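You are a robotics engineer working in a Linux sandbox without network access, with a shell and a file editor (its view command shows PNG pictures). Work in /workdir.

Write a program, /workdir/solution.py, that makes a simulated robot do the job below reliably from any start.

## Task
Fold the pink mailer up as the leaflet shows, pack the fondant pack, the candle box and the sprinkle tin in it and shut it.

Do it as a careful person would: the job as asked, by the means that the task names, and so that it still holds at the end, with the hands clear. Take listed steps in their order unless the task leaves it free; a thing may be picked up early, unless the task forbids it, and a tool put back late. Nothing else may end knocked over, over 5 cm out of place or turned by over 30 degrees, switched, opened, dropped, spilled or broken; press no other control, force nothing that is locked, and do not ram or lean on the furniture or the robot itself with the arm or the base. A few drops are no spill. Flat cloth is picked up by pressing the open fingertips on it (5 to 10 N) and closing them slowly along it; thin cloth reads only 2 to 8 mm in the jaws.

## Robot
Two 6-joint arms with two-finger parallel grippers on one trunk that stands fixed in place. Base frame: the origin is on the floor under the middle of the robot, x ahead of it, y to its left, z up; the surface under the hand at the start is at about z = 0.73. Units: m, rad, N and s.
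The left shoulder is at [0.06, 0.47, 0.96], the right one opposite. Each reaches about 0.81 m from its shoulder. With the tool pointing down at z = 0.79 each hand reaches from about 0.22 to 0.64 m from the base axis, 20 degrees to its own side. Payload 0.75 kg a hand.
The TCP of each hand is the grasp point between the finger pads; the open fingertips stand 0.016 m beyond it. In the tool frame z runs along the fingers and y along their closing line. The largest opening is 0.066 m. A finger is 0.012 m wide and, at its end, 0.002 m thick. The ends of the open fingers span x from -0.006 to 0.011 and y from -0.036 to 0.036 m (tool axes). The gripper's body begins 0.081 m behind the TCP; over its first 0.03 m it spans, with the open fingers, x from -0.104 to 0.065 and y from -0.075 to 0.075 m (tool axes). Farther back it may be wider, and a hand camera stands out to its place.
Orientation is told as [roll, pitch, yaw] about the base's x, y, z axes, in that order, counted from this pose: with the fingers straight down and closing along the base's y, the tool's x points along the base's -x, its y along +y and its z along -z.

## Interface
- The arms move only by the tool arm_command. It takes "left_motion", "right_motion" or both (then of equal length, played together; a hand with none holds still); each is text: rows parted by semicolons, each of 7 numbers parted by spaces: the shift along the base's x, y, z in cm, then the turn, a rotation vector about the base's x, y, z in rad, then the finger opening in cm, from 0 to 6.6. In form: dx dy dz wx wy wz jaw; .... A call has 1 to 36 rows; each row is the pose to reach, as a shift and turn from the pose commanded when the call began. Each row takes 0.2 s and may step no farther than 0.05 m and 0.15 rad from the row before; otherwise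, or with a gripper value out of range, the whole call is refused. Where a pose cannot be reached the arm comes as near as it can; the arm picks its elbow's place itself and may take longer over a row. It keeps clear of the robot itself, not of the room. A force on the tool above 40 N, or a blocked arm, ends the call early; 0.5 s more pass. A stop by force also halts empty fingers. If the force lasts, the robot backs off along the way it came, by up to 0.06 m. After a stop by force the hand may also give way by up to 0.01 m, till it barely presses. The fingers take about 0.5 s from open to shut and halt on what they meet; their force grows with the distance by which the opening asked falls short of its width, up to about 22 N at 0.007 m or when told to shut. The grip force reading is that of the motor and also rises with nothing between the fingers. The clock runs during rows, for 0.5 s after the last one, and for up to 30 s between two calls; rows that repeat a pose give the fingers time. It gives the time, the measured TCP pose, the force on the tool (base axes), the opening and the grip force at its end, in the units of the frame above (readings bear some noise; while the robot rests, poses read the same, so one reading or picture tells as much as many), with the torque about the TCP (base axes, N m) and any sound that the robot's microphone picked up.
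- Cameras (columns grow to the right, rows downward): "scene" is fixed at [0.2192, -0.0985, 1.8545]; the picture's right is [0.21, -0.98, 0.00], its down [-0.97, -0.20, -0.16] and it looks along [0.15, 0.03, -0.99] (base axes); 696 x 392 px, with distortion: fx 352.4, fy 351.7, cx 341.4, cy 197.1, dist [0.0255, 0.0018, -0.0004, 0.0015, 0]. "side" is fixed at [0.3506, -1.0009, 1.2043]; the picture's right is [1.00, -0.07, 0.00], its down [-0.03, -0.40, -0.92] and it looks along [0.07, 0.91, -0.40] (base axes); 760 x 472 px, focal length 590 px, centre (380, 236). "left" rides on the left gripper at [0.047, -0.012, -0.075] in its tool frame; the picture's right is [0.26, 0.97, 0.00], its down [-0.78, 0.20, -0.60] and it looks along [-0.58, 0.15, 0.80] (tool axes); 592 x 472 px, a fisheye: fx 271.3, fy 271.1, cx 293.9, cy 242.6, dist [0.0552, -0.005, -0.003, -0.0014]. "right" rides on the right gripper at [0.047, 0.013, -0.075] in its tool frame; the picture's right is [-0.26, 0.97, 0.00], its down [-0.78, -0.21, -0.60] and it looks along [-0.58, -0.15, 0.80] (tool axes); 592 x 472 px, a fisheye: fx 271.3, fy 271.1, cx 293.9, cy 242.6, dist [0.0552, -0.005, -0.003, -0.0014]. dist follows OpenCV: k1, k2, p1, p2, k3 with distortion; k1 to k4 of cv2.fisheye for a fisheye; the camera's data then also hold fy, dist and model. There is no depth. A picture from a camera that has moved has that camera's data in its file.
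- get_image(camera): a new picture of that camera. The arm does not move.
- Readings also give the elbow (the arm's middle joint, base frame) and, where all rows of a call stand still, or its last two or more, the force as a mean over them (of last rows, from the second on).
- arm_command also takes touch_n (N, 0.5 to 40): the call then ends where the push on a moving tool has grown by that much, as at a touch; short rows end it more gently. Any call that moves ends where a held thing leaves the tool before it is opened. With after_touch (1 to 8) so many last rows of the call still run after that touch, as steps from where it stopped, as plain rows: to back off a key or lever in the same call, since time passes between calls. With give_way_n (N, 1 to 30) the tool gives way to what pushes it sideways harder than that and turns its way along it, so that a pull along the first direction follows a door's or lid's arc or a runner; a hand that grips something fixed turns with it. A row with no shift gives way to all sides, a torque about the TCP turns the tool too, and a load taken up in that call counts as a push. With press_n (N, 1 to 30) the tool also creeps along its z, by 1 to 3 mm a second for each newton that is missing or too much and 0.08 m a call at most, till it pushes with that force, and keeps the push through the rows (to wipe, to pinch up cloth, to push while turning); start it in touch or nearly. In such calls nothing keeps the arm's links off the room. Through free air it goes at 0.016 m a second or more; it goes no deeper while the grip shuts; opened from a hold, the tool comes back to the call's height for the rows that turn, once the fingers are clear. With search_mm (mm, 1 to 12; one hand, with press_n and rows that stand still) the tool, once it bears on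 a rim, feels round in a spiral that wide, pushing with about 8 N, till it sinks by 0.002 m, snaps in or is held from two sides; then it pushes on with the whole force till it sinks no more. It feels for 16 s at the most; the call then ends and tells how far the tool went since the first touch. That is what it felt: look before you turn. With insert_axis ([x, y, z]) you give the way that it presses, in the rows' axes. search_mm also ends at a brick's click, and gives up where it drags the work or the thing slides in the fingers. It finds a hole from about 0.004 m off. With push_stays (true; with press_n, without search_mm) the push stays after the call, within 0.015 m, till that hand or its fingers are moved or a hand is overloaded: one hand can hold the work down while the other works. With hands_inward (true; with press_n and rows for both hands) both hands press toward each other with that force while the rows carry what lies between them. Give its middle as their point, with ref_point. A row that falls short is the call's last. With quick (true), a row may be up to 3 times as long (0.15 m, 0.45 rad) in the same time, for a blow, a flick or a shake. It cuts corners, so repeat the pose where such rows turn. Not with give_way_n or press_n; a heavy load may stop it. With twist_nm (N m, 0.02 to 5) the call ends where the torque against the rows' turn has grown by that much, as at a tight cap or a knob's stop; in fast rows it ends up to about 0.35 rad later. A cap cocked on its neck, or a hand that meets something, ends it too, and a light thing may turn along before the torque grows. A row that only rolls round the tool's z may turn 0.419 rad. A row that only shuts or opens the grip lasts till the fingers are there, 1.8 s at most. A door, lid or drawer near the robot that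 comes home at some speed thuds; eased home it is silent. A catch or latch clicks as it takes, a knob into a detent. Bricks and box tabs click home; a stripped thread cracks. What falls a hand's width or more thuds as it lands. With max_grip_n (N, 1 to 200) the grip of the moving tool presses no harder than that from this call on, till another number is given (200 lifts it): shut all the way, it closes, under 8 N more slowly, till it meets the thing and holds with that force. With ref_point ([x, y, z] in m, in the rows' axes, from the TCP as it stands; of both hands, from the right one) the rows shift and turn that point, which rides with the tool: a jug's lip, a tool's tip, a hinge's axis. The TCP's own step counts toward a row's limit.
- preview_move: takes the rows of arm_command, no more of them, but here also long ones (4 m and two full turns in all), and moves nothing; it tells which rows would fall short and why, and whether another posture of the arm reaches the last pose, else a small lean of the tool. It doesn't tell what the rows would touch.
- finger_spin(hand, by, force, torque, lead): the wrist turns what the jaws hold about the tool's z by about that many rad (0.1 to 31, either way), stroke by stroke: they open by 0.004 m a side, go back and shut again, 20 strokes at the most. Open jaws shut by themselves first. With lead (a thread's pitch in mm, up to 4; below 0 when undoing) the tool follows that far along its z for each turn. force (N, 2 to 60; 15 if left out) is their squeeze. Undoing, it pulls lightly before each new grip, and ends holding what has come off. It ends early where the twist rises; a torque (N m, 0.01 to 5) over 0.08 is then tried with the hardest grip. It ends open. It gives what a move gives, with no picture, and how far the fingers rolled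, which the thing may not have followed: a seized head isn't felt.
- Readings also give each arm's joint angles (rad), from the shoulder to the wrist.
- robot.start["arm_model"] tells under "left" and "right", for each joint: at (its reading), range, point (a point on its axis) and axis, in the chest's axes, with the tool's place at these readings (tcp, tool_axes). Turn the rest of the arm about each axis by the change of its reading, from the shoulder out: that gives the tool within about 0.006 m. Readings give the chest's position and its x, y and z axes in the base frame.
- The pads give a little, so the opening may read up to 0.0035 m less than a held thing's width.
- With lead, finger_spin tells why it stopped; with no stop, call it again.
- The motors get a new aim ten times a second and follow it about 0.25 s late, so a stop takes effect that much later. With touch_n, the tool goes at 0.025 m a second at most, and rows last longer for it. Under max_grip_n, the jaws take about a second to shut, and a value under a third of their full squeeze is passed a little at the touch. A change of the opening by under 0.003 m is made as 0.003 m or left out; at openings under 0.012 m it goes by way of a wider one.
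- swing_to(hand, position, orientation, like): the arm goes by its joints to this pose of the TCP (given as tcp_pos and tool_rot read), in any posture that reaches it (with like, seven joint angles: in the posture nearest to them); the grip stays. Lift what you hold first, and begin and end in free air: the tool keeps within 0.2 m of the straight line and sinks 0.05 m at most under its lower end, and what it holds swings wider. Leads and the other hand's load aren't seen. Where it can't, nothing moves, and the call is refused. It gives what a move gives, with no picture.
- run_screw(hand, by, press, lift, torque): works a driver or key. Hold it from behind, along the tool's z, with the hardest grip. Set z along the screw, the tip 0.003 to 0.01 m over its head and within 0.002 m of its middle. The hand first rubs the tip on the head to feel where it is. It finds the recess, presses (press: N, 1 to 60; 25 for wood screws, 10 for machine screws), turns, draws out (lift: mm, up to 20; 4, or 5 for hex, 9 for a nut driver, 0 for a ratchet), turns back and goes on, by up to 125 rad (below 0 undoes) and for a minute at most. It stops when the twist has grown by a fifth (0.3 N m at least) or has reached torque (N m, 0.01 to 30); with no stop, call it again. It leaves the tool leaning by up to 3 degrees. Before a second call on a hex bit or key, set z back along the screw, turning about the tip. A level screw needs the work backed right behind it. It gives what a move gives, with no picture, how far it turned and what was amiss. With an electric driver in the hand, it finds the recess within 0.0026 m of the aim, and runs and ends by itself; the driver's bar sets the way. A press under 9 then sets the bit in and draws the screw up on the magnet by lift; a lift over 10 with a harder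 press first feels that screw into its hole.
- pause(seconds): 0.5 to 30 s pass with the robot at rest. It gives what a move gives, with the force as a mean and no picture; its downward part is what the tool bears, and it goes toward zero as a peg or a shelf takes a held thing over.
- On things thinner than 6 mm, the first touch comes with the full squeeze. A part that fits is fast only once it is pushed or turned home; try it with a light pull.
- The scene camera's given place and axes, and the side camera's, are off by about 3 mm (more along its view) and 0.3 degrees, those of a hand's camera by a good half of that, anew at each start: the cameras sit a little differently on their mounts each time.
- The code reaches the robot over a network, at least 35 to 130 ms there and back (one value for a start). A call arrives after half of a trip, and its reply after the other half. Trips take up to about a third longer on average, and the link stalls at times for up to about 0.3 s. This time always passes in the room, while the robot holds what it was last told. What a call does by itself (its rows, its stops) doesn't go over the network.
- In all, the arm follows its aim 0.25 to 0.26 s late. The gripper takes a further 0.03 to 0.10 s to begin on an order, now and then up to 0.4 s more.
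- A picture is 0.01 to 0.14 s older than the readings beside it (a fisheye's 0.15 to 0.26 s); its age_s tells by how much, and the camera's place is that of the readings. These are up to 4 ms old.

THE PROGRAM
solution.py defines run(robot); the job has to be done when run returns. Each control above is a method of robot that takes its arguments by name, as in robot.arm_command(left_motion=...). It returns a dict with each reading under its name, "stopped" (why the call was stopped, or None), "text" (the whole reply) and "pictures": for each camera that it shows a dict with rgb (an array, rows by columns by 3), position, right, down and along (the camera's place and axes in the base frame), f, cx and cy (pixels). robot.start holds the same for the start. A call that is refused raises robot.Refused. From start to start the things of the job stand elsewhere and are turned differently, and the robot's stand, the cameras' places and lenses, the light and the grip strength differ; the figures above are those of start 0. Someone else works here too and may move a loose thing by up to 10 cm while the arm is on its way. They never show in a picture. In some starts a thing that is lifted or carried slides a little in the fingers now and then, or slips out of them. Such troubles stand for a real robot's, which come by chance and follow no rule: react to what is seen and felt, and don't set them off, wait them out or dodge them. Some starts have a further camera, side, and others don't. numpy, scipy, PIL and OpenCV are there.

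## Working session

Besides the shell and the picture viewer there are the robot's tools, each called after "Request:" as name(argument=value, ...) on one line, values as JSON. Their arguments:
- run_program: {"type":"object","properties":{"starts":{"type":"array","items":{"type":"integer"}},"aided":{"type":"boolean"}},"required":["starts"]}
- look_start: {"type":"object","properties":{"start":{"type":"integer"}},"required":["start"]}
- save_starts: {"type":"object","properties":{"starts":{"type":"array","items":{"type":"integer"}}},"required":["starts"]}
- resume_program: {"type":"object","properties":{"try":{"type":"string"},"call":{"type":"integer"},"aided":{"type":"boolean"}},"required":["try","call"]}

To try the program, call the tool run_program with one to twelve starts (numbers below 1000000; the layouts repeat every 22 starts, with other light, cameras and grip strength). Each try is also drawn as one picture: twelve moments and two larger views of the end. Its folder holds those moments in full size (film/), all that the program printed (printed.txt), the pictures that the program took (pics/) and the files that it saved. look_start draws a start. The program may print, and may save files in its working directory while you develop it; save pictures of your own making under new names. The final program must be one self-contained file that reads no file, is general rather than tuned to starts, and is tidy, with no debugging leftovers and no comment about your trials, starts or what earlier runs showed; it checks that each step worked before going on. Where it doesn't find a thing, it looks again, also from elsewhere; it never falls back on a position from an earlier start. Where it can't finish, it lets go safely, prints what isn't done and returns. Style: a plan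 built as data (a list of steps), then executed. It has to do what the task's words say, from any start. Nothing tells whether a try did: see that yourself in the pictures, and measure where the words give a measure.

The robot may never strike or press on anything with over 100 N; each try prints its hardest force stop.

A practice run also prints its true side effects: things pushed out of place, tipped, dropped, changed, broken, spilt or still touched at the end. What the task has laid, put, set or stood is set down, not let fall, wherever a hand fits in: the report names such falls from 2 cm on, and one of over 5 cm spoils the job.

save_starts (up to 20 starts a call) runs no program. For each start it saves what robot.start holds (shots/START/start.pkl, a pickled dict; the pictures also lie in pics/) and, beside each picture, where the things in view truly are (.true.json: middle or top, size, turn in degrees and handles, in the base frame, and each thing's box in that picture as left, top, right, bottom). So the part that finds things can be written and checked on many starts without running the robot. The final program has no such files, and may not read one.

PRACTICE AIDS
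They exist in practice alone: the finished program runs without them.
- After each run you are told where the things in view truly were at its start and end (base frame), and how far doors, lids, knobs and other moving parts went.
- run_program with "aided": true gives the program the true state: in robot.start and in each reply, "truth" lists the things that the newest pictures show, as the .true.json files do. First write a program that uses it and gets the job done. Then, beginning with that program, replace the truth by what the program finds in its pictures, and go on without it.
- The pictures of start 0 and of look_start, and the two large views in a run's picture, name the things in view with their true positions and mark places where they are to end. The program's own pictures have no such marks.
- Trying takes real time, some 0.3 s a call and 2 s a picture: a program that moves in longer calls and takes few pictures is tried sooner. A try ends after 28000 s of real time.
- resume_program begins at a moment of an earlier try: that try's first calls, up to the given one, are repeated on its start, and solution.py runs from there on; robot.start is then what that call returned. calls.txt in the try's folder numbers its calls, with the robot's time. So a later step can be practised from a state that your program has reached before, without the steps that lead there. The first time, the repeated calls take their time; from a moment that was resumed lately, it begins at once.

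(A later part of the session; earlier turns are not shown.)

```bash
cd /workdir && sed -n 401,790p src/p4.py
```

```text
        """Lifts the wall by the top edge of its ear, from the gap between the ear and the wing."""
        def at(point, degrees):
            tilt, jaw = ramp(degrees, (25, 10), (65, -8)), ramp(degrees, (25, OPEN), (65, 0.045))
            return pose(point, lean(outward, tilt), np.cross(outward, W), jaw, finger=outward)

        outward = turn(W, -8 * DEG) @ U
        self.raise_edge('back', 0.1295, 0.103, vec(0.006, 0.013, 0), at, lambda d: ramp(d, (15, 15), (45, 10), (75, 6)), 62)
        self.tracker.loosen(0, 0, ('lid', 'left wing', 'left back ear'), 4)
        self.shift('right', vec(-0.01, -0.06, 0.06), stay=2)
        self.measure(['back'], 24)

    def crease_back_wall(self):
        """Folds the wall, by its lid, far enough over that it springs back to upright."""
        def at(degrees, clear=0.0):
            folds = {'back': degrees, 'lid': 0, 'tuck': 0}
            if degrees <= 105:
                point = self.spot('tuck', 0.314, 0.02, 0, folds) + vec(0.011 + clear, 0, -0.02)
            else:
                point = self.spot('tuck', ramp(degrees, (108, 0.294), (128, 0.19), (140, 0.16)), 0.02, -0.005 - clear, folds)
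            wrist = unit(lean(-U - V, ramp(degrees, (35, 27), (80, 0))) + ramp(degrees, (95, 0), (125, 0.35), (160, 0)) * U)
            return self.tag(pose(point, wrist, -U, 0, (clear == 0) * ramp(degrees, (120, 0), (140, -3)) * W), back=degrees)

        now = self.bending('back')[0] + 0.7 * self.tracker.angle('lid')
        first = at(now, 0.02)
        self.travel('right', moved(first, 0.05 * W))
        self.go('right', first, *(at(d) for d in np.linspace(now, 141, 20)), pace=0.02)
        self.wait(8)
        self.go('right', *(at(d, 0.015) for d in np.linspace(141, 72, 12)), pace=0.03)
        self.tracker.loosen(0.003, 1.5, ('lid', 'tuck'), 4)
        self.shift('right', 0.05 * W, stay=1)
        self.measure(['back'], 78)

    def lift_front_wall(self):
        def at(point, degrees):
            return pose(point, lean(-U, ramp(degrees, (20, 7), (80, 12))), V, ramp(degrees, (25, OPEN), (70, 0.02)), finger=-U)

        self.raise_edge('front', -0.132, 0.075, -0.007 * U, at, lambda d: ramp(d, (15, 13), (45, 9), (75, 6)), 80)
        self.shift('right', vec(0.01, -0.06, 0.03), stay=2)
        self.measure(['front'], 42)

    def crease_front_wall(self):
        def at(degrees, clear=0.0):
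            if degrees <= 100:
                point = self.spot('front', -0.132, 0.035, 0, {'front': degrees}) + vec(-0.008 - clear, 0, -0.013)
            else:
                point = self.spot('front', -0.119, 0.035, -0.004 - clear, {'front': degrees})
            push = (clear == 0) * ramp(degrees, (120, 0), (140, -3)) * W
            return self.tag(pose(point, lean(-U, ramp(degrees, (60, 3), (130, 26))), -V, 0, push), front=degrees)

        now, = self.bending('front')
        first = at(now, 0.008)
        self.travel('right', first._replace(tip=first.tip * (1, 1, 0) + 0.12 * W))
        self.look('right')
        self.go('right', first, *(at(d) for d in np.linspace(now, 146, 11)), pace=0.012)
        self.wait(8)
        self.go('right', *(at(d, 0.008) for d in np.linspace(146, 80, 6)), pace=0.012)
        self.tracker.loosen(0.003, 1.5)
        self.shift('right', 0.07 * W, stay=1)
        self.measure(['front'], 85)

    # ------------------------------------------------------------ ears and side walls

    def crease_ear(self, side, end):
        """Pushes an ear round, far enough that it springs back to square."""
        def at(degrees, clear=0.0):
            azimuth, tilt, roll, height, gap = (np.interp(degrees, (0, 60, 148), row) for row in EAR_STROKES[ear])
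            out = turn(W, -s * t * azimuth * DEG) @ (s * V)
            folds = {ear: degrees, end: wall + loose * (clear == 0) * ramp(degrees, (0, 0), (25, 5), (70, 2), (148, -14))}
            point, beyond = (self.spot(ear, t * (0.059 + height), s * 0.135, w, folds) for w in (-HALF - gap - clear, 1))
            eye = turn(lean(out, tilt), -s * roll * DEG) @ np.cross(out, s * W)
            return self.tag(pose(point, lean(out, tilt), eye, 0, (clear == 0) * 2.5 * unit(beyond - point)), **folds)

        s, t, ear, wall = SIDES[side], ENDS[end], '%s %s ear' % (side, end), self.tracker.angle(end)
        now, loose = self.bending(ear)[0], side == 'right' and wall > 68
        start = at(now, 0.012)
        self.travel('right', moved(start, -0.05 * start.rot[:, 2]))
        self.look('right')
        self.go('right', start, *(at(d) for d in np.linspace(now, 152, 12)), pace=0.01)
        self.wait(8)
        wall -= 14 * loose
        self.go('right', *(at(d, 0.006) for d in np.linspace(152, 70, 6)), pace=0.012)
        self.tracker.expect(end, wall, 2 + 4 * loose)
        self.tracker.loosen(0.003, 1.5, ('lid', side + ' wing'), 3)
        self.shift('right', -0.06 * at(70).rot[:, 2], stay=2)
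        self.measure([ear], 93)

    def lift_inner_wall(self, side):
        def at(point, degrees):
            return pose(point, lean(out, ramp(degrees, (20, 7), (80, 15))), U, ramp(degrees, (25, OPEN), (70, 0.02)), finger=out)

        out, inner = SIDES[side] * V, side + ' inner'
        self.raise_edge(inner, -0.005, 0.2445 * out[1], 0.007 * out, at, lambda d: ramp(d, (15, 10), (45, 7), (75, 5)), 55)
        self.tracker.loosen(0, 0, (side + ' top', side + ' outer'), 2)
        self.shift('right', 0.03 * out + 0.03 * W, stay=2)
        self.measure([inner], 17)

    def raise_outer_wall(self, side):
        """Lifts the flap's far edge, gets under it and swings the whole flap up."""
        def at(degrees, clear=0.0):
            folds = {outer: degrees, inner: bent + 8 * (clear == 0)}
            slope = max(degrees + top + bent, 65)
            point = self.spot(inner, -0.01, 0.2445 * out[1], -HALF, folds) - 0.016 * lean(out, 90 - slope) + (0.002 + clear) * out
            point[2] = max(point[2], 0.005)
            return self.tag(pose(point, lean(out - 0.3 * U, ramp(degrees, (20, 44), (60, 30))), U), **folds)

        out, outer, inner = SIDES[side] * V, side + ' outer', side + ' inner'
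        now, top, bent = self.bending(*wall_creases(side))
        first = at(now, 0.015)
        self.travel('right', moved(first, 0.05 * W))
        self.look('right')
        self.go('right', first, free=True, stay=1)
        self.go('right', *(at(d) for d in np.linspace(now, 88, 10)), pace=0.01)
        self.wait(6)
        self.go('right', *(at(d, 0.008) for d in np.linspace(88, 45, 5)), pace=0.015)
        self.tracker.loosen(0.003, 1.5)
        self.shift('right', 0.055 * out, stay=2)
        self.measure(wall_creases(side), 44, top, bent + 2)

    def on_inner_wall(self, side, angles, reach, tilt, jaw, push=ZERO, clear=0.0):
        """The pose with the inside fingertip so far down the inner wall, for the angles of its three creases."""
        out, folds = SIDES[side] * V, dict(zip(wall_creases(side), angles))
        point = self.spot(side + ' inner', -0.018, (0.173 + reach) * out[1], -HALF - 0.002 - clear, folds)
        return self.tag(pose(point, lean(out, tilt), U, jaw, push[0] * out + push[1] * W, -out), **folds)

    def crease_wall_top(self, side):
        """Bends the stiff crease at the top of the outer wall, pressing just beyond it."""
        def at(angles, push=ZERO, clear=0.0):
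            return self.on_inner_wall(side, angles, 0.012, 30, 0, push, clear)

        now = self.bending(*wall_creases(side))
        first = at(now, clear=0.02)
        self.travel('right', moved(first, 0.06 * SIDES[side] * V))
        self.look('right')
        self.go('right', first, free=True, stay=1)
        self.rig.trim('right')
        self.go('right', *(at((d, now[1] + 5, now[2] + 5), (-1.5, 0)) for d in np.linspace(now[0], 89, 6)), pace=0.006)
        self.go('right', at((89, 20, 30), (-4, -3)), at((89, 45, 32), (-3, -6)), pace=0.002, stay=1)
        self.probe()
        self.go('right', at((88, 80, 34), (0, -9)), pace=0.002, stay=1)
        self.wait(8)
        self.go('right', at((88, 70, 30)), at((80, 50, 22), clear=0.004), at((50, 40, 20), clear=0.015), pace=0.005)
        self.tracker.loosen(0.003, 1.5)
        self.shift('right', 0.04 * SIDES[side] * V + 0.02 * W, stay=2)
        self.measure(wall_creases(side), 48, 48, 21)

    def roll_wall_over(self, side):
        """Pushes the inner wall over with one finger, squeezes it to the outer one and presses its tabs home."""
        def at(angles, clear=0.0):
            reach, tilt, jaw = (np.interp(sum(angles), (182, 207, 225, 270), row) for row in
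                                ((0.047, 0.051, 0.057, 0.057), (30, 24, 12, 0), (OPEN, OPEN, 0.057, 0.046)))
            return self.on_inner_wall(side, angles, reach, tilt, jaw, ZERO, clear)

        out, clicks = SIDES[side] * V, self.clicks_before.setdefault(side, self.rig.clicks)
        now = self.bending(*wall_creases(side))
        first = at(now, 0.015)
        self.travel('right', moved(first, -ramp(now.sum(), (160, 0.025), (240, 0.08)) * first.rot[:, 2]))
        self.look('right')
        rising = [(d, now[1] + 5, now[2] + 5) for d in np.linspace(now[0], 87, 4)] if now[1:].sum() < 110 else []
        self.go('right', first, *map(at, rising), pace=0.012)
        pinch = pose(vec(-0.018, 0.09 * out[1], 0.017), W, U)
        rolling = [a for a in ((87, 70, 25), (87, 78, 42), (88, 82, 55)) if sum(a[1:]) > now[1:].sum() + 10]
        self.go('right', *map(at, rolling), moved(pinch, -0.012 * out - 0.002 * W)._replace(jaw=0.042), pace=0.006)
        self.go('right', moved(pinch, -0.005 * out)._replace(jaw=0.024), moved(pinch, 0.004 * W), stay=2, pace=0.002)
        self.probe()
        low = moved(pinch, -0.004 * W)
        self.go('right', pinch, low._replace(push=-16 * W), stay=3)
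        self.probe()
        self.go('right', low, stay=1)
        ridge = pose(self.local(self.rig.where('right')).tip * (1, 1, 0) + 0.077 * W - 0.0015 * out, W, U, 0.004)
        above = moved(ridge, 0.018 * W)
        self.go('right', low._replace(jaw=0.03), stay=3)
        self.go('right', above._replace(jaw=0.03), stay=1, free=True)
        if self.rig.clicks < clicks + 2:
            self.go('right', above, moved(ridge, 0.007 * W), pace=0.004, stay=2)
            self.rig.trim('right')
            self.go('right', ridge, ridge._replace(push=-22 * W), pace=0.004, stay=3)
            self.probe()
            self.go('right', ridge, above)
        self.shift('right', vec(-0.025, 0, 0.03), stay=1)
        self.tracker.loosen(0.003, 1.5)
        self.wait(2)
        require(self.measure(wall_creases(side), 90, 84, 96).sum() > 235, 'the %s wall sprang open again' % side, Missed)
        require(self.rig.clicks > clicks, 'the tabs of the %s wall did not click home' % side, Missed)
        creases = (*wall_creases(side), side + ' front ear', side + ' back ear', 'front', 'back')
        self.locked.update(creases)
        for panel, degrees in zip(creases, (90, 86, 94, 90, 90, 88, 90)):
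            self.tracker.expect(panel, degrees, 1.5)

    # ------------------------------------------------------------ the goods

    def grips(self, name):
        """The ways to take a good by its long sides, with the hand leaning along it: the hand, its grip and the pose above."""
        good, (x, y, yaw) = GOODS[name], self.goods[name]
        tip = vec(x, y, self.support(x, y) + 0.0025)
        for hand in HANDS:
            shoulder = self.rig.arms[hand].chain.points[1] - tip
            angles = yaw + vec(0, 180, 8, -8, 188, 172) * DEG
            if good.length == good.width:
                angles = math.atan2(shoulder[1], shoulder[0]) + vec(35, -35, 15, -15, 80, -80) * DEG
            for angle in angles:
                grip = pose(tip, lean(turn(W, angle) @ U, good.lean), W, OPEN)
                yield hand, grip, moved(grip, 0.06 * W - 0.01 * grip.rot[:, 2])

    def pick(self, name):
        """Takes a good up, following it if it is moved on the way."""
        rig = self.rig
        for _ in range(5):
            hand, grip, above = rig.easiest(self.grips(name))
            self.park(other(hand))
            rig.travel(hand, above)
            expected, seen = self.goods[name], self.sight(rig.view(hand), name)
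            if seen is None:
                self.park(hand)
                self.find_goods(name)
                continue
            self.goods[name] = seen
            self.note_obstacles()
            if np.linalg.norm(seen[:2] - expected[:2]) < 0.015:
                break
        else:
            raise Failed('the %s does not stay where it is seen' % name)
        grip = min((p for h, p, _ in self.grips(name) if h == hand), key=lambda p: apart(p, grip)[1])
        rig.move(hand, [moved(grip, 0.028 * W)], pace=0.015, stay=2, free=True)
        seen = self.sight(rig.view(hand), name)
        require(seen is None or np.linalg.norm(seen[:2] - grip.tip[:2]) < 0.007, 'the %s has been moved' % name)
        rig.move(hand, [grip, grip._replace(push=-3 * W)], pace=0.008, stay=2)
        rise = rig.where(hand).tip[2] - grip.tip[2]
        require(rise < 0.011, 'a finger came down on the %s' % name)
        grip = moved(grip, (rise + 0.003) * W)
        rig.move(hand, [grip], stay=1)
        rig.move(hand, [grip._replace(jaw=0)], stay=6, max_grip_n=4.5)
        self.probe(hand)
        along = grip.rot.T @ unit(grip.rot[:, 2] * (1, 1, 0))
        rig.arms[hand].load = np.array([(*(TIP + k * (GOODS[name].length - 0.03) / 2 * along), 0.018) for k in (-1, 0, 1)])
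        self.carried = hand, name, grip._replace(jaw=0)
        self.note_obstacles(name)
        rig.move(hand, [moved(rig.goal(hand), 0.05 * W)], pace=0.015)
        require(self.has_load(), 'the %s is not in the hand' % name)

    def has_load(self):
        hand, name, _ = self.carried
        return abs(self.rig.arms[hand].gap - GOODS[name].width) < 0.008

    def set_down(self, down):
        """Lowers the carried good from above till it rests, lets go and rises again."""
        hand, name, _ = self.carried
        above, free = self.rig.goal(hand), down._replace(jaw=GOODS[name].width + 0.006)
        self.rig.move(hand, [moved(down, 0.045 * W), moved(down, 0.012 * W)], pace=0.015, stay=1, free=True)
        self.rig.move(hand, [down._replace(push=-1.5 * W)], pace=0.004, stay=2)
        self.probe(hand)
        self.rig.move(hand, [free], stay=3, max_grip_n=200)
        self.carried, self.rig.arms[hand].load = None, np.zeros((0, 4))
        self.rig.move(hand, [moved(free, 0.03 * W), above._replace(jaw=OPEN)], pace=0.015, stay=2)

    def put_back(self):
        """Returns the carried good to where it was taken, unless it has been lost."""
        hand, _, grip = self.carried
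        if self.has_load():
            self.rig.move(hand, [moved(self.rig.goal(hand), 0.03 * W)], pace=0.015)
            self.rig.travel(hand, moved(grip, 0.06 * W))
            self.set_down(grip)
        else:
            self.rig.move(hand, [self.rig.goal(hand)._replace(jaw=0.03)], stay=1, max_grip_n=200)
            self.carried, self.rig.arms[hand].load = None, np.zeros((0, 4))

    def free_spot(self, good):
        """The v and w where a good can rest in the box: on the floor clear of the lid's wings, or else on the others."""
        reach = good.width / 2 + 0.011
        for v in (-0.031, 0.031, -0.039, 0.039, -0.047, 0.047):
            if all(v + reach < low or v - reach > high for low, high, _ in self.packed.values()):
                return v, 2 * HALF
        lows, highs, tops = zip(*self.packed.values())
        return (min(lows) + max(highs)) / 2, max(tops)

    def shows_in_box(self, name, camera, rest):
        """Whether a good shows in the box, resting at that height. If so, it is noted as packed."""
        top = rest + GOODS_HEIGHT
        points = (self.tracker.patch(self.rig.view(camera), GOODS[name], TABLE + top) - self.place[:2]) @ turn(W, self.place[2])[:2, :2]
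        inside = points[np.all(abs(points) < (0.059, 0.087), 1)]
        if len(inside) > max(40, 0.7 * np.sum(np.linalg.norm(points, axis=1) < 0.15)):
            self.packed[name] = *np.percentile(inside[:, 1], (1, 99)), top
            self.note_obstacles()
        return name in self.packed

    def pack(self, name):
        good = GOODS[name]
        v, rest = self.free_spot(good)
        self.park(*HANDS)
        if self.shows_in_box(name, 'scene', rest):
            return
        self.find_goods(name)
        self.pick(name)
        hand = self.carried[0]
        down = pose(vec(min(0.018, 0.0485 - good.length / 2), v, rest + 0.0055), lean(-U, good.lean), W)
        self.travel(hand, moved(down, (0.1 - down.tip[2]) * W - 0.012 * U))
        require(self.has_load(), 'the %s slipped out of the hand' % name)
        self.look(hand)
        self.set_down(self.placed(down))
        self.tracker.loosen(0.002, 1)
        self.look(hand)
        require(self.shows_in_box(name, hand, rest), 'the %s does not show in the box' % name)

    # ------------------------------------------------------------ the lid

    def crease_tuck(self, hand):
        """Pinches the tuck flap by its side and swings it over."""
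        def at(degrees, jaw=0.0, depth=0.018):
            point, beyond = (self.spot('tuck', 0.2467 + r, (0.078 - depth) * out[1], 0, {'tuck': degrees}) for r in (0.046, 1))
            return self.tag(pose(point, out, beyond - point, jaw), tuck=degrees)

        out, now = SIDES[hand] * V, self.bending('tuck')[0]
        self.travel(hand, at(now, 0.03, -0.04))
        self.look(hand)
        self.go(hand, at(now, 0.03), pace=0.02, stay=1, free=True)
        self.go(hand, at(now), stay=2)
        self.go(hand, *(at(d) for d in np.linspace(now, 140, 15)), pace=0.008)
        self.wait(8)
        self.go(hand, *(at(d) for d in np.linspace(140, 80, 7)), pace=0.012)
        self.go(hand, at(80, 0.025), stay=2)
        self.go(hand, at(80, 0.025, -0.05), pace=0.02, stay=1)
        self.tracker.loosen(0.003, 1.5, ('lid', hand + ' wing'), 4)
        self.measure(['tuck'], 77)

    def crease_wing(self, hand):
        """Pushes the wing next to the hand round, far enough that it springs back to square."""
        def at(degrees, clear=0.0):
            folds = {wing: degrees, 'lid': lid + (clear == 0) * ramp(degrees, (0, 0), (25, 5), (90, 0), (150, -5))}
            point, beyond = (self.spot(wing, 0.18, 0.132 * s, w, folds) for w in (-HALF - 0.003 - clear, 1))
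            wrist = lean(turn(W, s * ramp(degrees, (0, -18), (60, 0), (150, 24)) * DEG) @ (s * V), 72)
            return self.tag(pose(point, wrist, W, 0, (clear == 0) * 2.5 * unit(beyond - point)), **folds)

        s, wing = SIDES[hand], hand + ' wing'
        now, lid = self.bending(wing)[0], self.tracker.angle('lid')
        start, to = at(now, 0.012), 156 if now < 70 else 164
        self.travel(hand, moved(start, -0.05 * start.rot[:, 2]))
        self.look(hand)
        self.go(hand, start, *(at(d) for d in np.linspace(now, to, 12)), pace=0.01)
        self.wait(8)
        self.go(hand, *(at(d, 0.006) for d in np.linspace(to, 75, 6)), pace=0.012)
        self.tracker.loosen(0.003, 1.5, ['lid'], 4)
        self.shift(hand, 0.05 * s * V, stay=2)
        self.measure([wing], 94)

    def shut_lid(self):
        """Brings the lid down under one finger, while the other bends the tuck flap in to pass the front wall."""
        def at(lid, tuck, behind, ahead, clear=0.0):
            folds = {'lid': lid, 'tuck': tuck}
            back = self.spot('lid', 0.2467 - behind, -0.03, -HALF - clear, folds)
            front = self.spot('tuck', 0.2467 + ahead, -0.03, -HALF - clear, folds)
            return self.tag(pose((back + front) / 2, np.cross(back - front, V), -V, np.linalg.norm(back - front)), **folds)

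        def on_lid(lid, behind, push):
            point = self.spot('lid', 0.2467 - behind, -0.03, -HALF, {'lid': lid})
            return self.tag(pose(point, W, -V, OPEN, -push * W, U), lid=lid, tuck=ramp(lid, (60, 105), (90, 90)))

        lid, tuck = self.bending('lid')[0], self.tracker.angle('tuck')
        first = at(lid, tuck, 0.022, 0.04, 0.007) if lid < 70 else moved(on_lid(lid, 0.038, 0), 0.01 * W)
        self.travel('right', moved(first, -0.05 * first.rot[:, 2]))
        self.look('right')
        self.go('right', first, free=True, stay=1)
        self.rig.trim('right')
        if lid < 70:
            self.go('right', *(at(ramp(f, (0, lid), (1, 48)), ramp(f, (.2, tuck), (.9, 119)), ramp(f, (.2, .022), (.9, .034)),
                                  ramp(f, (.2, .04), (.9, .034))) for f in np.linspace(0, 1, 9)), pace=0.006, stay=1)
            self.probe()
            self.go('right', at(56, 119, 0.036, 0.033), at(68, 114, 0.038, 0.03), pace=0.004, stay=1)
            self.probe()
        self.go('right', *(on_lid(max(lid, d), 0.037, push) for d, push in ((70, 2), (80, 3), (90, 4))), pace=0.004, stay=1)
        self.go('right', on_lid(90, 0.035, 12), stay=2)
        self.wait(6)
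        self.shift('right', 0.13 * W, pace=0.015, stay=1)
        self.wait(3)
        self.tracker.expect('tuck', 88, 8)
        self.measure(['lid'], 90)

    def inspect(self):
        """Looks at the lid with nothing touching the box."""
        self.surround()
        self.measure(['lid'], 90)

    def probe(self, *_):
        pass

    def tag(self, p, **folds):
        return p
```

```bash
cd /workdir && cat src/p5.py src/dev.py e.py
```

```text
# ---------------------------------------------------------------- the plan

Hold = namedtuple('Hold', 'hand take release arguments', defaults=(Job.let_go, ()))
Step = namedtuple('Step', 'name stand hold work arguments result', defaults=((), None))
Bent = namedtuple('Bent', 'creases least')      # a step's result: these creases are bent by at least so much, together

FOR_BACK_WALL = Hold('left', Job.hold_flap, arguments=(-0.042, 0.125, 41, 5, 5))
FOR_FRONT_WALL = Hold('left', Job.hold_flap, arguments=(-0.005, 0.14, 41, 15, -6))
ON_OUTER_WALL = Hold('left', Job.hold_flap, arguments=(-0.005, 0.14, 41))
ON_INNER_WALL = Hold('left', Job.hold_flap, arguments=(-0.01, 0.2, 35))
BY_BACK_WALL = Hold('left', Job.hold_back_wall, Job.let_go_of_back_wall)
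ON_FINISHED_WALL = Hold('left', Job.hold_finished_wall)
ON_LEFT_RIDGE, ON_RIGHT_RIDGE = (Hold(hand, Job.hold_ridge) for hand in HANDS)

# For each stage, the places of the mailer (x, y, yaw in degrees) where both arms can work, the best first, given its
# present yaw. The blank turns easily only while it is flat, so it keeps its yaw till its front wall stands.
FLAT_YAWS = (-12, 4)
SWIVELLED = vec(0.34, -0.29, -2 * DEG)
ROWS = np.arange(-0.27, -0.331, -0.005)
STANDS = {
    'back wall': lambda yaw: [(0.35 - 0.0017 * yaw - dx, y, yaw) for y in ROWS for dx in (0, 0.015, 0.03)],
    'front wall': lambda yaw: [(0.4 + 0.001 * yaw - dx, y, yaw) for y in ROWS for dx in (0, 0.008)],
    'right ears': lambda _: [(0.4 - 0.002 * more, y, 10 + more) for y in ROWS for more in (0, 6, 12)],
    'right wall': lambda _: [(0.4, y, 35) for y in ROWS[:6]],
    'left side': lambda _: [(0.36, y, 193) for y in (-0.21, -0.22)],
    'packing': lambda _: [(x, y, 280) for x, y in ((0.335, -0.11), (0.33, -0.122), (0.325, -0.135), (0.315, -0.145))],
    'lid': lambda _: [(0.335, y, 353) for y in (-0.175, -0.185)]}

PLAN = [
    Step('find the mailer and the goods', None, None, Job.survey),
    Step('lift the back wall', 'back wall', FOR_BACK_WALL, Job.lift_back_wall, (), Bent(['back'], 17)),
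    Step('fold the back wall up', 'back wall', ON_INNER_WALL, Job.crease_back_wall, (), Bent(['back'], 66)),
    Step('lift the front wall', 'front wall', FOR_FRONT_WALL, Job.lift_front_wall, (), Bent(['front'], 30)),
    Step('fold the front wall up', 'front wall', ON_INNER_WALL, Job.crease_front_wall, (), Bent(['front'], 75)),
    Step('fold the right back ear in', 'right ears', ON_OUTER_WALL, Job.crease_ear, ('right', 'back'), Bent(['right back ear'], 80)),
    Step('fold the right front ear in', 'right ears', ON_OUTER_WALL, Job.crease_ear, ('right', 'front'), Bent(['right front ear'], 80)),
    Step('lift the right edge', 'right wall', ON_OUTER_WALL, Job.lift_inner_wall, ('right',), Bent(wall_creases('right'), 8)),
    Step('raise the right wall', 'right wall', ON_OUTER_WALL, Job.raise_outer_wall, ('right',), Bent(['right outer'], 33)),
    Step('bend its top', 'right wall', BY_BACK_WALL, Job.crease_wall_top, ('right',), Bent(['right top', 'right inner'], 52)),
    Step('roll the right wall over', 'right wall', BY_BACK_WALL, Job.roll_wall_over, ('right',)),
    Step('fold the left back ear in', 'left side', ON_FINISHED_WALL, Job.crease_ear, ('left', 'back'), Bent(['left back ear'], 80)),
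    Step('fold the left front ear in', 'left side', ON_FINISHED_WALL, Job.crease_ear, ('left', 'front'), Bent(['left front ear'], 80)),
    Step('lift the left edge', 'left side', ON_FINISHED_WALL, Job.lift_inner_wall, ('left',), Bent(wall_creases('left'), 8)),
    Step('raise the left wall', 'left side', ON_FINISHED_WALL, Job.raise_outer_wall, ('left',), Bent(['left outer'], 33)),
    Step('bend its top', 'left side', ON_FINISHED_WALL, Job.crease_wall_top, ('left',), Bent(['left top', 'left inner'], 52)),
    Step('roll the left wall over', 'left side', ON_FINISHED_WALL, Job.roll_wall_over, ('left',)),
    Step('pack the fondant pack', 'packing', None, Job.pack, ('fondant pack',)),
    Step('pack the candle box', 'packing', None, Job.pack, ('candle box',)),
    Step('pack the sprinkle tin', 'packing', None, Job.pack, ('sprinkle tin',)),
    Step('fold the tuck flap', 'lid', ON_RIGHT_RIDGE, Job.crease_tuck, ('left',), Bent(['tuck'], 62)),
    Step('fold the left wing', 'lid', ON_RIGHT_RIDGE, Job.crease_wing, ('left',), Bent(['left wing'], 84)),
    Step('fold the right wing', 'lid', ON_LEFT_RIDGE, Job.crease_wing, ('right',), Bent(['right wing'], 84)),
    Step('shut the lid', 'lid', ON_LEFT_RIDGE, Job.shut_lid, (), Bent(['lid'], 86)),
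    Step('see that it stays shut', 'lid', None, Job.inspect, (), Bent(['lid'], 86))]


class Foreman:
    """Carries the plan out: brings the mailer to each step's stand, has it held, and repeats what did not work."""
    TRIES = 7
    REACH = 0.708                               # of the left hand's fingertips on the table, from its shoulder
    NEAREST = 0.295                             # their least x, for the hand to clear the plate between the arms

    def __init__(self, job):
        self.job, self.stand = job, None

    def gap_to_board(self, place):
        job = self.job
        x = job.tracker.x.copy()
        x[[0, 1, 3]] = place
        rots, shifts, _ = BLANK.place(x)
        points = np.einsum('nij,nj->ni', rots[BLANK.owner], BLANK.points) + shifts[BLANK.owner]
        board = block(vec(*job.board[:2], TABLE), (*BOARD[:2], 0.03), job.board[2])
        return (points @ board[:, :3].T - board[:, 3]).max(1).min()

    def overreach(self, step, place):
        """How far a step's hold on a flap lies outside the left hand's easy reach, with the mailer at a place."""
        if not step.hold or step.hold.take is not Job.hold_flap:
            return 0
        tip = self.job.placed(pose(vec(*step.hold.arguments[:2], 0), W, U), place).tip
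        return max(0, np.linalg.norm((tip - self.job.rig.arms['left'].chain.points[1])[:2]) - self.REACH, self.NEAREST - tip[0])

    def best_place(self, step):
        """The first of the stand's places that is well clear of the board, or else the clearest."""
        places = (vec(x, y, yaw * DEG) for x, y, yaw in STANDS[step.stand](self.job.place[2] / DEG))
        return max(places, key=lambda place: min(self.gap_to_board(place), 0.025) - 10 * self.overreach(step, place))

    def release(self):
        job = self.job
        if job.holding:
            job.holding.release(job, job.holding.hand)
            job.holding = None

    def bring_to_stand(self, step):
        job = self.job
        for tried in range(7):
            yaw, flat = job.place[2] / DEG, job.tracker.angle('back') < 5
            if flat and not FLAT_YAWS[0] < yaw < FLAT_YAWS[1]:
                self.release()
                job.swivel(SWIVELLED)
                continue
            if not self.stand or self.stand[0] != step.stand:
                self.stand = step.stand, self.best_place(step)
            place, by_wall = self.stand[1], job.tracker.angle('front') > 55 and step.stand != 'front wall'
            slack = vec(0.012, 0.012, 5 * DEG if by_wall else np.inf) * (2 if job.holding or tried > 3 else 1)
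            in_reach = job.holding or tried > 3 or self.overreach(step, job.place) < self.overreach(step, place) + 0.004
            if np.all(abs(job.place - place) < slack) and in_reach or job.tracker.angle('tuck') > 40:
                return
            self.release()
            job.park('left')
            job.carry(place) if by_wall else job.drag(*place[:2])
        raise Failed('the mailer cannot be brought to where the arms can work on it')

    def do(self, step):
        job = self.job
        if step.stand:
            self.bring_to_stand(step)
        if step.hold != job.holding:
            self.release()
            if step.hold:
                job.park(other(step.hold.hand))
                step.hold.take(job, step.hold.hand, *step.hold.arguments)
                job.holding = step.hold
        step.work(job, *step.arguments)
        require(not step.result or self.shortfall(step) <= 0, 'the card is not bent far enough', Missed)

    def shortfall(self, step):
        return step.result.least - self.job.angles(step.result.creases).sum()

    def carry_out(self, plan):
        """Gives the steps that are left undone. After trouble, it first repeats a step at that stand whose result is lost."""
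        waiting, tries, afresh = list(range(len(plan))), [0] * len(plan), False
        while waiting and tries[waiting[0]] < self.TRIES:
            step = plan[waiting[0]]
            tries[waiting[0]] += 1
            try:
                if afresh:
                    self.job.recover()
                if not (afresh and step.result and self.shortfall(step) < -4):
                    self.do(step)
                waiting, afresh = waiting[1:], False
            except Failed as trouble:
                print('%s: %s' % (step.name, trouble))
                afresh = not isinstance(trouble, Missed) or tries[waiting[0]] % 3 == 0
                waiting = [k for k, earlier in enumerate(plan[:waiting[0]])
                           if earlier.stand == step.stand and earlier.result and self.shortfall(earlier) > 0] + waiting
        return [plan[k] for k in waiting]


def run(robot):
    job = Job(robot)
    undone = Foreman(job).carry_out(PLAN)
    job.withdraw()
    print('Not done: ' + ', '.join(step.name for step in undone) if undone else 'The mailer is packed and shut.')


# ---------------------------------------------------------------- dev harness
import pickle, os, traceback
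np.set_printoptions(precision=1, suppress=True, linewidth=200)
LOG = open('log.txt', 'w')
def log(*a): print(*a, file=LOG, flush=True)
TRUE = {'front': 'front wall', 'back': 'back wall', 'lid': 'lid', 'tuck': 'tuck flap'}
for _s in HANDS: TRUE.update({_s + ' front ear': _s + ' front ear', _s + ' back ear': _s + ' back ear', _s + ' wing': _s + ' lid wing', _s + ' outer': _s + ' outer wall', _s + ' top': _s + ' wall top', _s + ' inner': _s + ' inner wall'})
def short(n): return ''.join(w[0] for w in n.split()) if ' ' in n else n
SEEN = set()
HOLDS = [None] + [s.hold for s in PLAN]
class DevRig(Rig):
    n = 0; verbose = False; time = 0
    def call(s, control, **a):
        r = Rig.call(s, control, **a); s.n += 1; s.time = r.get('time_s') or s.time
        if control == 'get_image':
            for t in r.get('truth', []): s.T[t['name'].replace('pink mailer ', '')] = t; s.fresh.add(t['name'].replace('pink mailer ', ''))
        elif 'left_ft_force' in r:
            s.trace.append(dict(n=s.n, control=control, time=s.time, x=s.tracker.x.copy(), **{h: dict(q=a.q, aim=a.aim, push=a.push, force=a.force, gap=a.gap, grip=a.squeeze) for h, a in s.arms.items()}))
            f = max(np.linalg.norm(r[h + '_ft_force']) for h in HANDS)
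            if f > 37 and f > getattr(s, 'top', 0) + 2: log('   FORCE', s.n, [np.array(r[h + '_ft_force']).round() for h in HANDS]); s.top = f
        for l in r.get('text', '').split('\n'):
            k = l.split(':')[0].strip()
            if l.strip() and not k.startswith(('left_', 'right_', 'left joints', 'right joints', 'time_s', 'chest', 'truth', 'stops so far')) and l[:25] not in SEEN and control != 'get_image':
                if not l.startswith(('ok', 'done', 'moved')): log('   TEXT', s.n, l[:160])
                if not any(w in l.lower() for w in ('click', 'thud', 'sound', 'heard', 'stop')): SEEN.add(l[:25])
        return r
    def view(s, camera):
        v = Rig.view(s, camera); arm = s.arms.get(camera)
        s.saved.append(dict(n=s.n, camera=camera, picture={**v.picture, 'rgb': cv2.imencode('.png', v.rgb)[1]}, arm=arm and dict(q=arm.q, tcp=arm.tcp, rot=arm.rot, gap=arm.gap), x=s.tracker.x.copy(), cov=s.tracker.cov.copy(), T={k: t for k, t in s.T.items() if k in s.fresh}))
        return v
class Dev(Job):
    watch = ()
    def __init__(s, robot, state=None):
        if isinstance(state, (list, tuple)):
            def when(p): return [float(l.split()[1]) for l in open('/workdir/runs/' + p.split('/')[0] + '/calls.txt') if l.split()[0] == p.split('/s')[1][:-4]][0]
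            state = min(state, key=lambda p: abs(when(p) - robot.start['time_s'])); log('from', state)
        s.source = state
        if state:
            S = pickle.load(open('/workdir/runs/' + state, 'rb')); robot.start['arm_model'] = S['model']; robot.start.setdefault('chest position', S['chest'])
            for k, v in S['read'].items(): robot.start.setdefault(k, v)
        Job.__init__(s, robot); r = s.rig; r.__class__ = DevRig; r.T = {}; r.fresh = set(); r.saved = []; r.trace = []; s.start = robot.start; s.boss = DevForeman(s); s.said = {}
        if state:
            s.tracker.x[:], s.tracker.cov = S['x'], S['cov']; r.n = S['n']; r.T = S['T']; s.__dict__.update(S['job']); s.holding = HOLDS[S.get('holding', 0)]; s.boss.stand = S.get('stand'); s.note_obstacles(); s.said = {}
            for h in HANDS: r.arms[h].__dict__.update(S['arms'][h]); r.arms[h].order = Pose(*r.arms[h].order)
    def mark(s, name):
        r = s.rig
        pickle.dump(dict(model=s.start['arm_model'], chest=s.start['chest position'], read={k: v for k, v in s.start.items() if k.startswith(('left_', 'right_'))}, x=s.tracker.x, cov=s.tracker.cov, n=r.n, T=r.T,
                         job={k: v for k, v in s.__dict__.items() if k not in ('rig', 'tracker', 'start', 'boss', 'holding', 'source')}, holding=HOLDS.index(s.holding), stand=s.boss.stand,
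                         arms={h: {k: tuple(v) if k == 'order' else v for k, v in a.__dict__.items() if k not in ('tracker', 'chain')} for h, a in r.arms.items()}), open('s%d.pkl' % r.n, 'wb'))
        log('== s%d t=%.0f' % (r.n, r.time), name); r.top = 0
    def truth(s, pics=('side',), tag=''):
        r = s.rig; r.fresh = set()
        if not r.T: return
        for c in pics:
            try: r.call('get_image', camera=c)
            except Failed: r.call('get_image', camera='scene')
        out = []; m = r.T.get('pink mailer')
        def say(k, v, tol, text):
            if k in r.fresh and np.abs(np.subtract(v, s.said.get(k, 0))).max() > tol: out.append(text); s.said[k] = v
        if m: say('pink mailer', [*m['centre'][:2], m['yaw'] / 500, m['tilt'] / 100], .003, '(%.3f %.3f %d%s)' % (*m['centre'][:2], m['yaw'] + 90, ' tilt %d' % m['tilt'] if m['tilt'] else ''))
        for n, t in TRUE.items():
            if t in r.T: say(t, r.T[t]['now'], 3.5, '%s=%.0f' % (short(n), r.T[t]['now']))
        for n in (*GOODS, 'goods board'):
            if n in r.T and m:
                c = np.array(r.T[n]['centre']); l = turn(W, -(m['yaw'] + 90) * DEG) @ (c - (*m['centre'][:2], TABLE)); inside = abs(l[0]) < .06 and abs(l[1]) < .095
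                s.said.setdefault(n, c)
                say(n, c, .003, '%s %s%s yaw %d tilt %d' % (n[:4], 'IN' * int(inside), ((l if inside else c) * 1000).round(), r.T[n].get('yaw', 0) - (m['yaw'] + 90) * inside, r.T[n].get('tilt', 0)))
        if out: log('   TRUE' + tag, ' '.join(out))
    def compare(s, what, fit=None):
        r = s.rig; m = r.T.get('pink mailer'); x = s.tracker.x; e = ''
        if m and 'pink mailer' in r.fresh:
            d = np.r_[(x[:2] - m['centre'][:2]) * 1000, (x[3] / DEG - m['yaw'] + 90) % 360 - 180]
            e = (str(d) if abs(d).max() > 11 or abs(d[2]) > 4 else '') + ' ' + ' '.join('%s %.0f/%.0f' % (short(n), s.tracker.angle(n), r.T[t]['now']) for n, t in TRUE.items() if t in r.fresh and (abs(s.tracker.angle(n) - r.T[t]['now']) > (11 if n.endswith('ear') else 6) and not (n.split()[-1] in ('top', 'inner', 'ear') and r.T[n.split()[0] + ' wall top']['now'] > 70) or n in s.watch))
        if e.strip() or fit and (fit.hits < 1.5 * fit.misses or fit.hits < 20): log('   %s@%d' % (what, r.n), '%d/%d' % fit if fit else '', e)
    def look(s, *cameras):
        s.rig.fresh = set(); fit = Job.look(s, *cameras); s.compare('look ' + '+'.join(c[0] for c in cameras), fit); return fit
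    def measure(s, panels, *a):
        s.rig.fresh = set(); got = Job.measure(s, panels, *a); w = s.watch; s.watch = (*w, *panels); s.compare('measure'); s.watch = w
        if not s.rig.T: log('   measure', *('%s %.0f' % (short(p), s.tracker.angle(p)) for p in panels))
        return got
    def find_mailer(s, *a):
        s.rig.fresh = set(); Job.find_mailer(s, *a); s.compare('find')
    def sight(s, view, name):
        p = Job.sight(s, view, name); t = s.rig.T.get(name)
        if s.board is not None: log('   sight', name[:4], view.camera[0], None if p is None else (np.r_[(p[:2] - t['centre'][:2]) * 1000, (p[2] / DEG - t.get('yaw', 0) + 90) % 180 - 90] if t else (p * (1000, 1000, 1 / DEG)).round()))
        return p
    split = 0
    def go(s, hand, *poses, **o):
        if s.split and len(poses) > s.split:
            for k in range(0, len(poses), s.split): Job.go(s, hand, *poses[k:k + s.split], **o); s.show(hand); s.truth(('side', 'scene', hand), '@part')
            return
        Job.go(s, hand, *poses, **o)
        if s.rig.verbose and (np.any(poses[-1].push) or o.get('pace', 1) < .015): s.show(hand)
    def show(s, hand):
        w, g = s.local(s.rig.where(hand)), s.local(s.rig.goal(hand)); a = s.rig.arms[hand]
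        log('   ', hand[0], (w.tip * 1000).round(0), 'err', (w.tip - g.tip) * 1000, 'F', (turn(W, -s.tracker.x[3]) @ a.force).round(0), 'gap %.1f' % (a.gap * 1000), 'grip', a.squeeze)
    def wait(s, t):
        Job.wait(s, t); s.truth(tag='@wait')
    def probe(s, hand='right'):
        s.truth(tag='@probe')
        if s.rig.verbose: s.show(hand)
    def drag(s, *a): log('   drag', (np.array(a) * 1000).round()); Job.drag(s, *a); s.truth(())
    def swivel(s, a): log('   swivel'); Job.swivel(s, a); s.truth()
    def carry(s, p): log('   carry', (p * (1000, 1000, 1 / DEG)).round()); Job.carry(s, p); s.truth()
class Stop(Exception): pass
class DevForeman(Foreman):
    fails = 0; most = 99
    def do(s, step):
        j = s.job; j.mark('%d %s' % (PLAN.index(step), step.name))
        try: Foreman.do(s, step)
        except (Failed, j.rig.robot.Refused) as e:
            log('   FAILED@%d' % j.rig.n, str(e)[:200], [f.name + ':%d' % f.lineno for f in traceback.extract_tb(e.__traceback__)[2:-1] if f.name not in ('go', 'move', 'call')][-3:]); j.truth(('side', 'scene')); s.fails += 1
            if s.fails > s.most: raise Stop()
            raise
        j.truth()
def run(robot):
    j = Dev(robot, STATE)
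    try: script(j); j.mark('end')
    except Stop: log('STOP')
    except Failed as e: log('FAILED', e, traceback.format_exc().split('\n')[-6:-2:2])
    except Exception: log(traceback.format_exc()[-900:])
    finally: pickle.dump(j.rig.saved, open('views.pkl', 'wb')); pickle.dump(j.rig.trace, open('trace.pkl', 'wb'))
STATE = None
def script(j):
    j.boss.most = 7
    log('undone', [s.name for s in j.boss.carry_out(PLAN)]); j.withdraw(); j.truth(('side', 'scene'))
```

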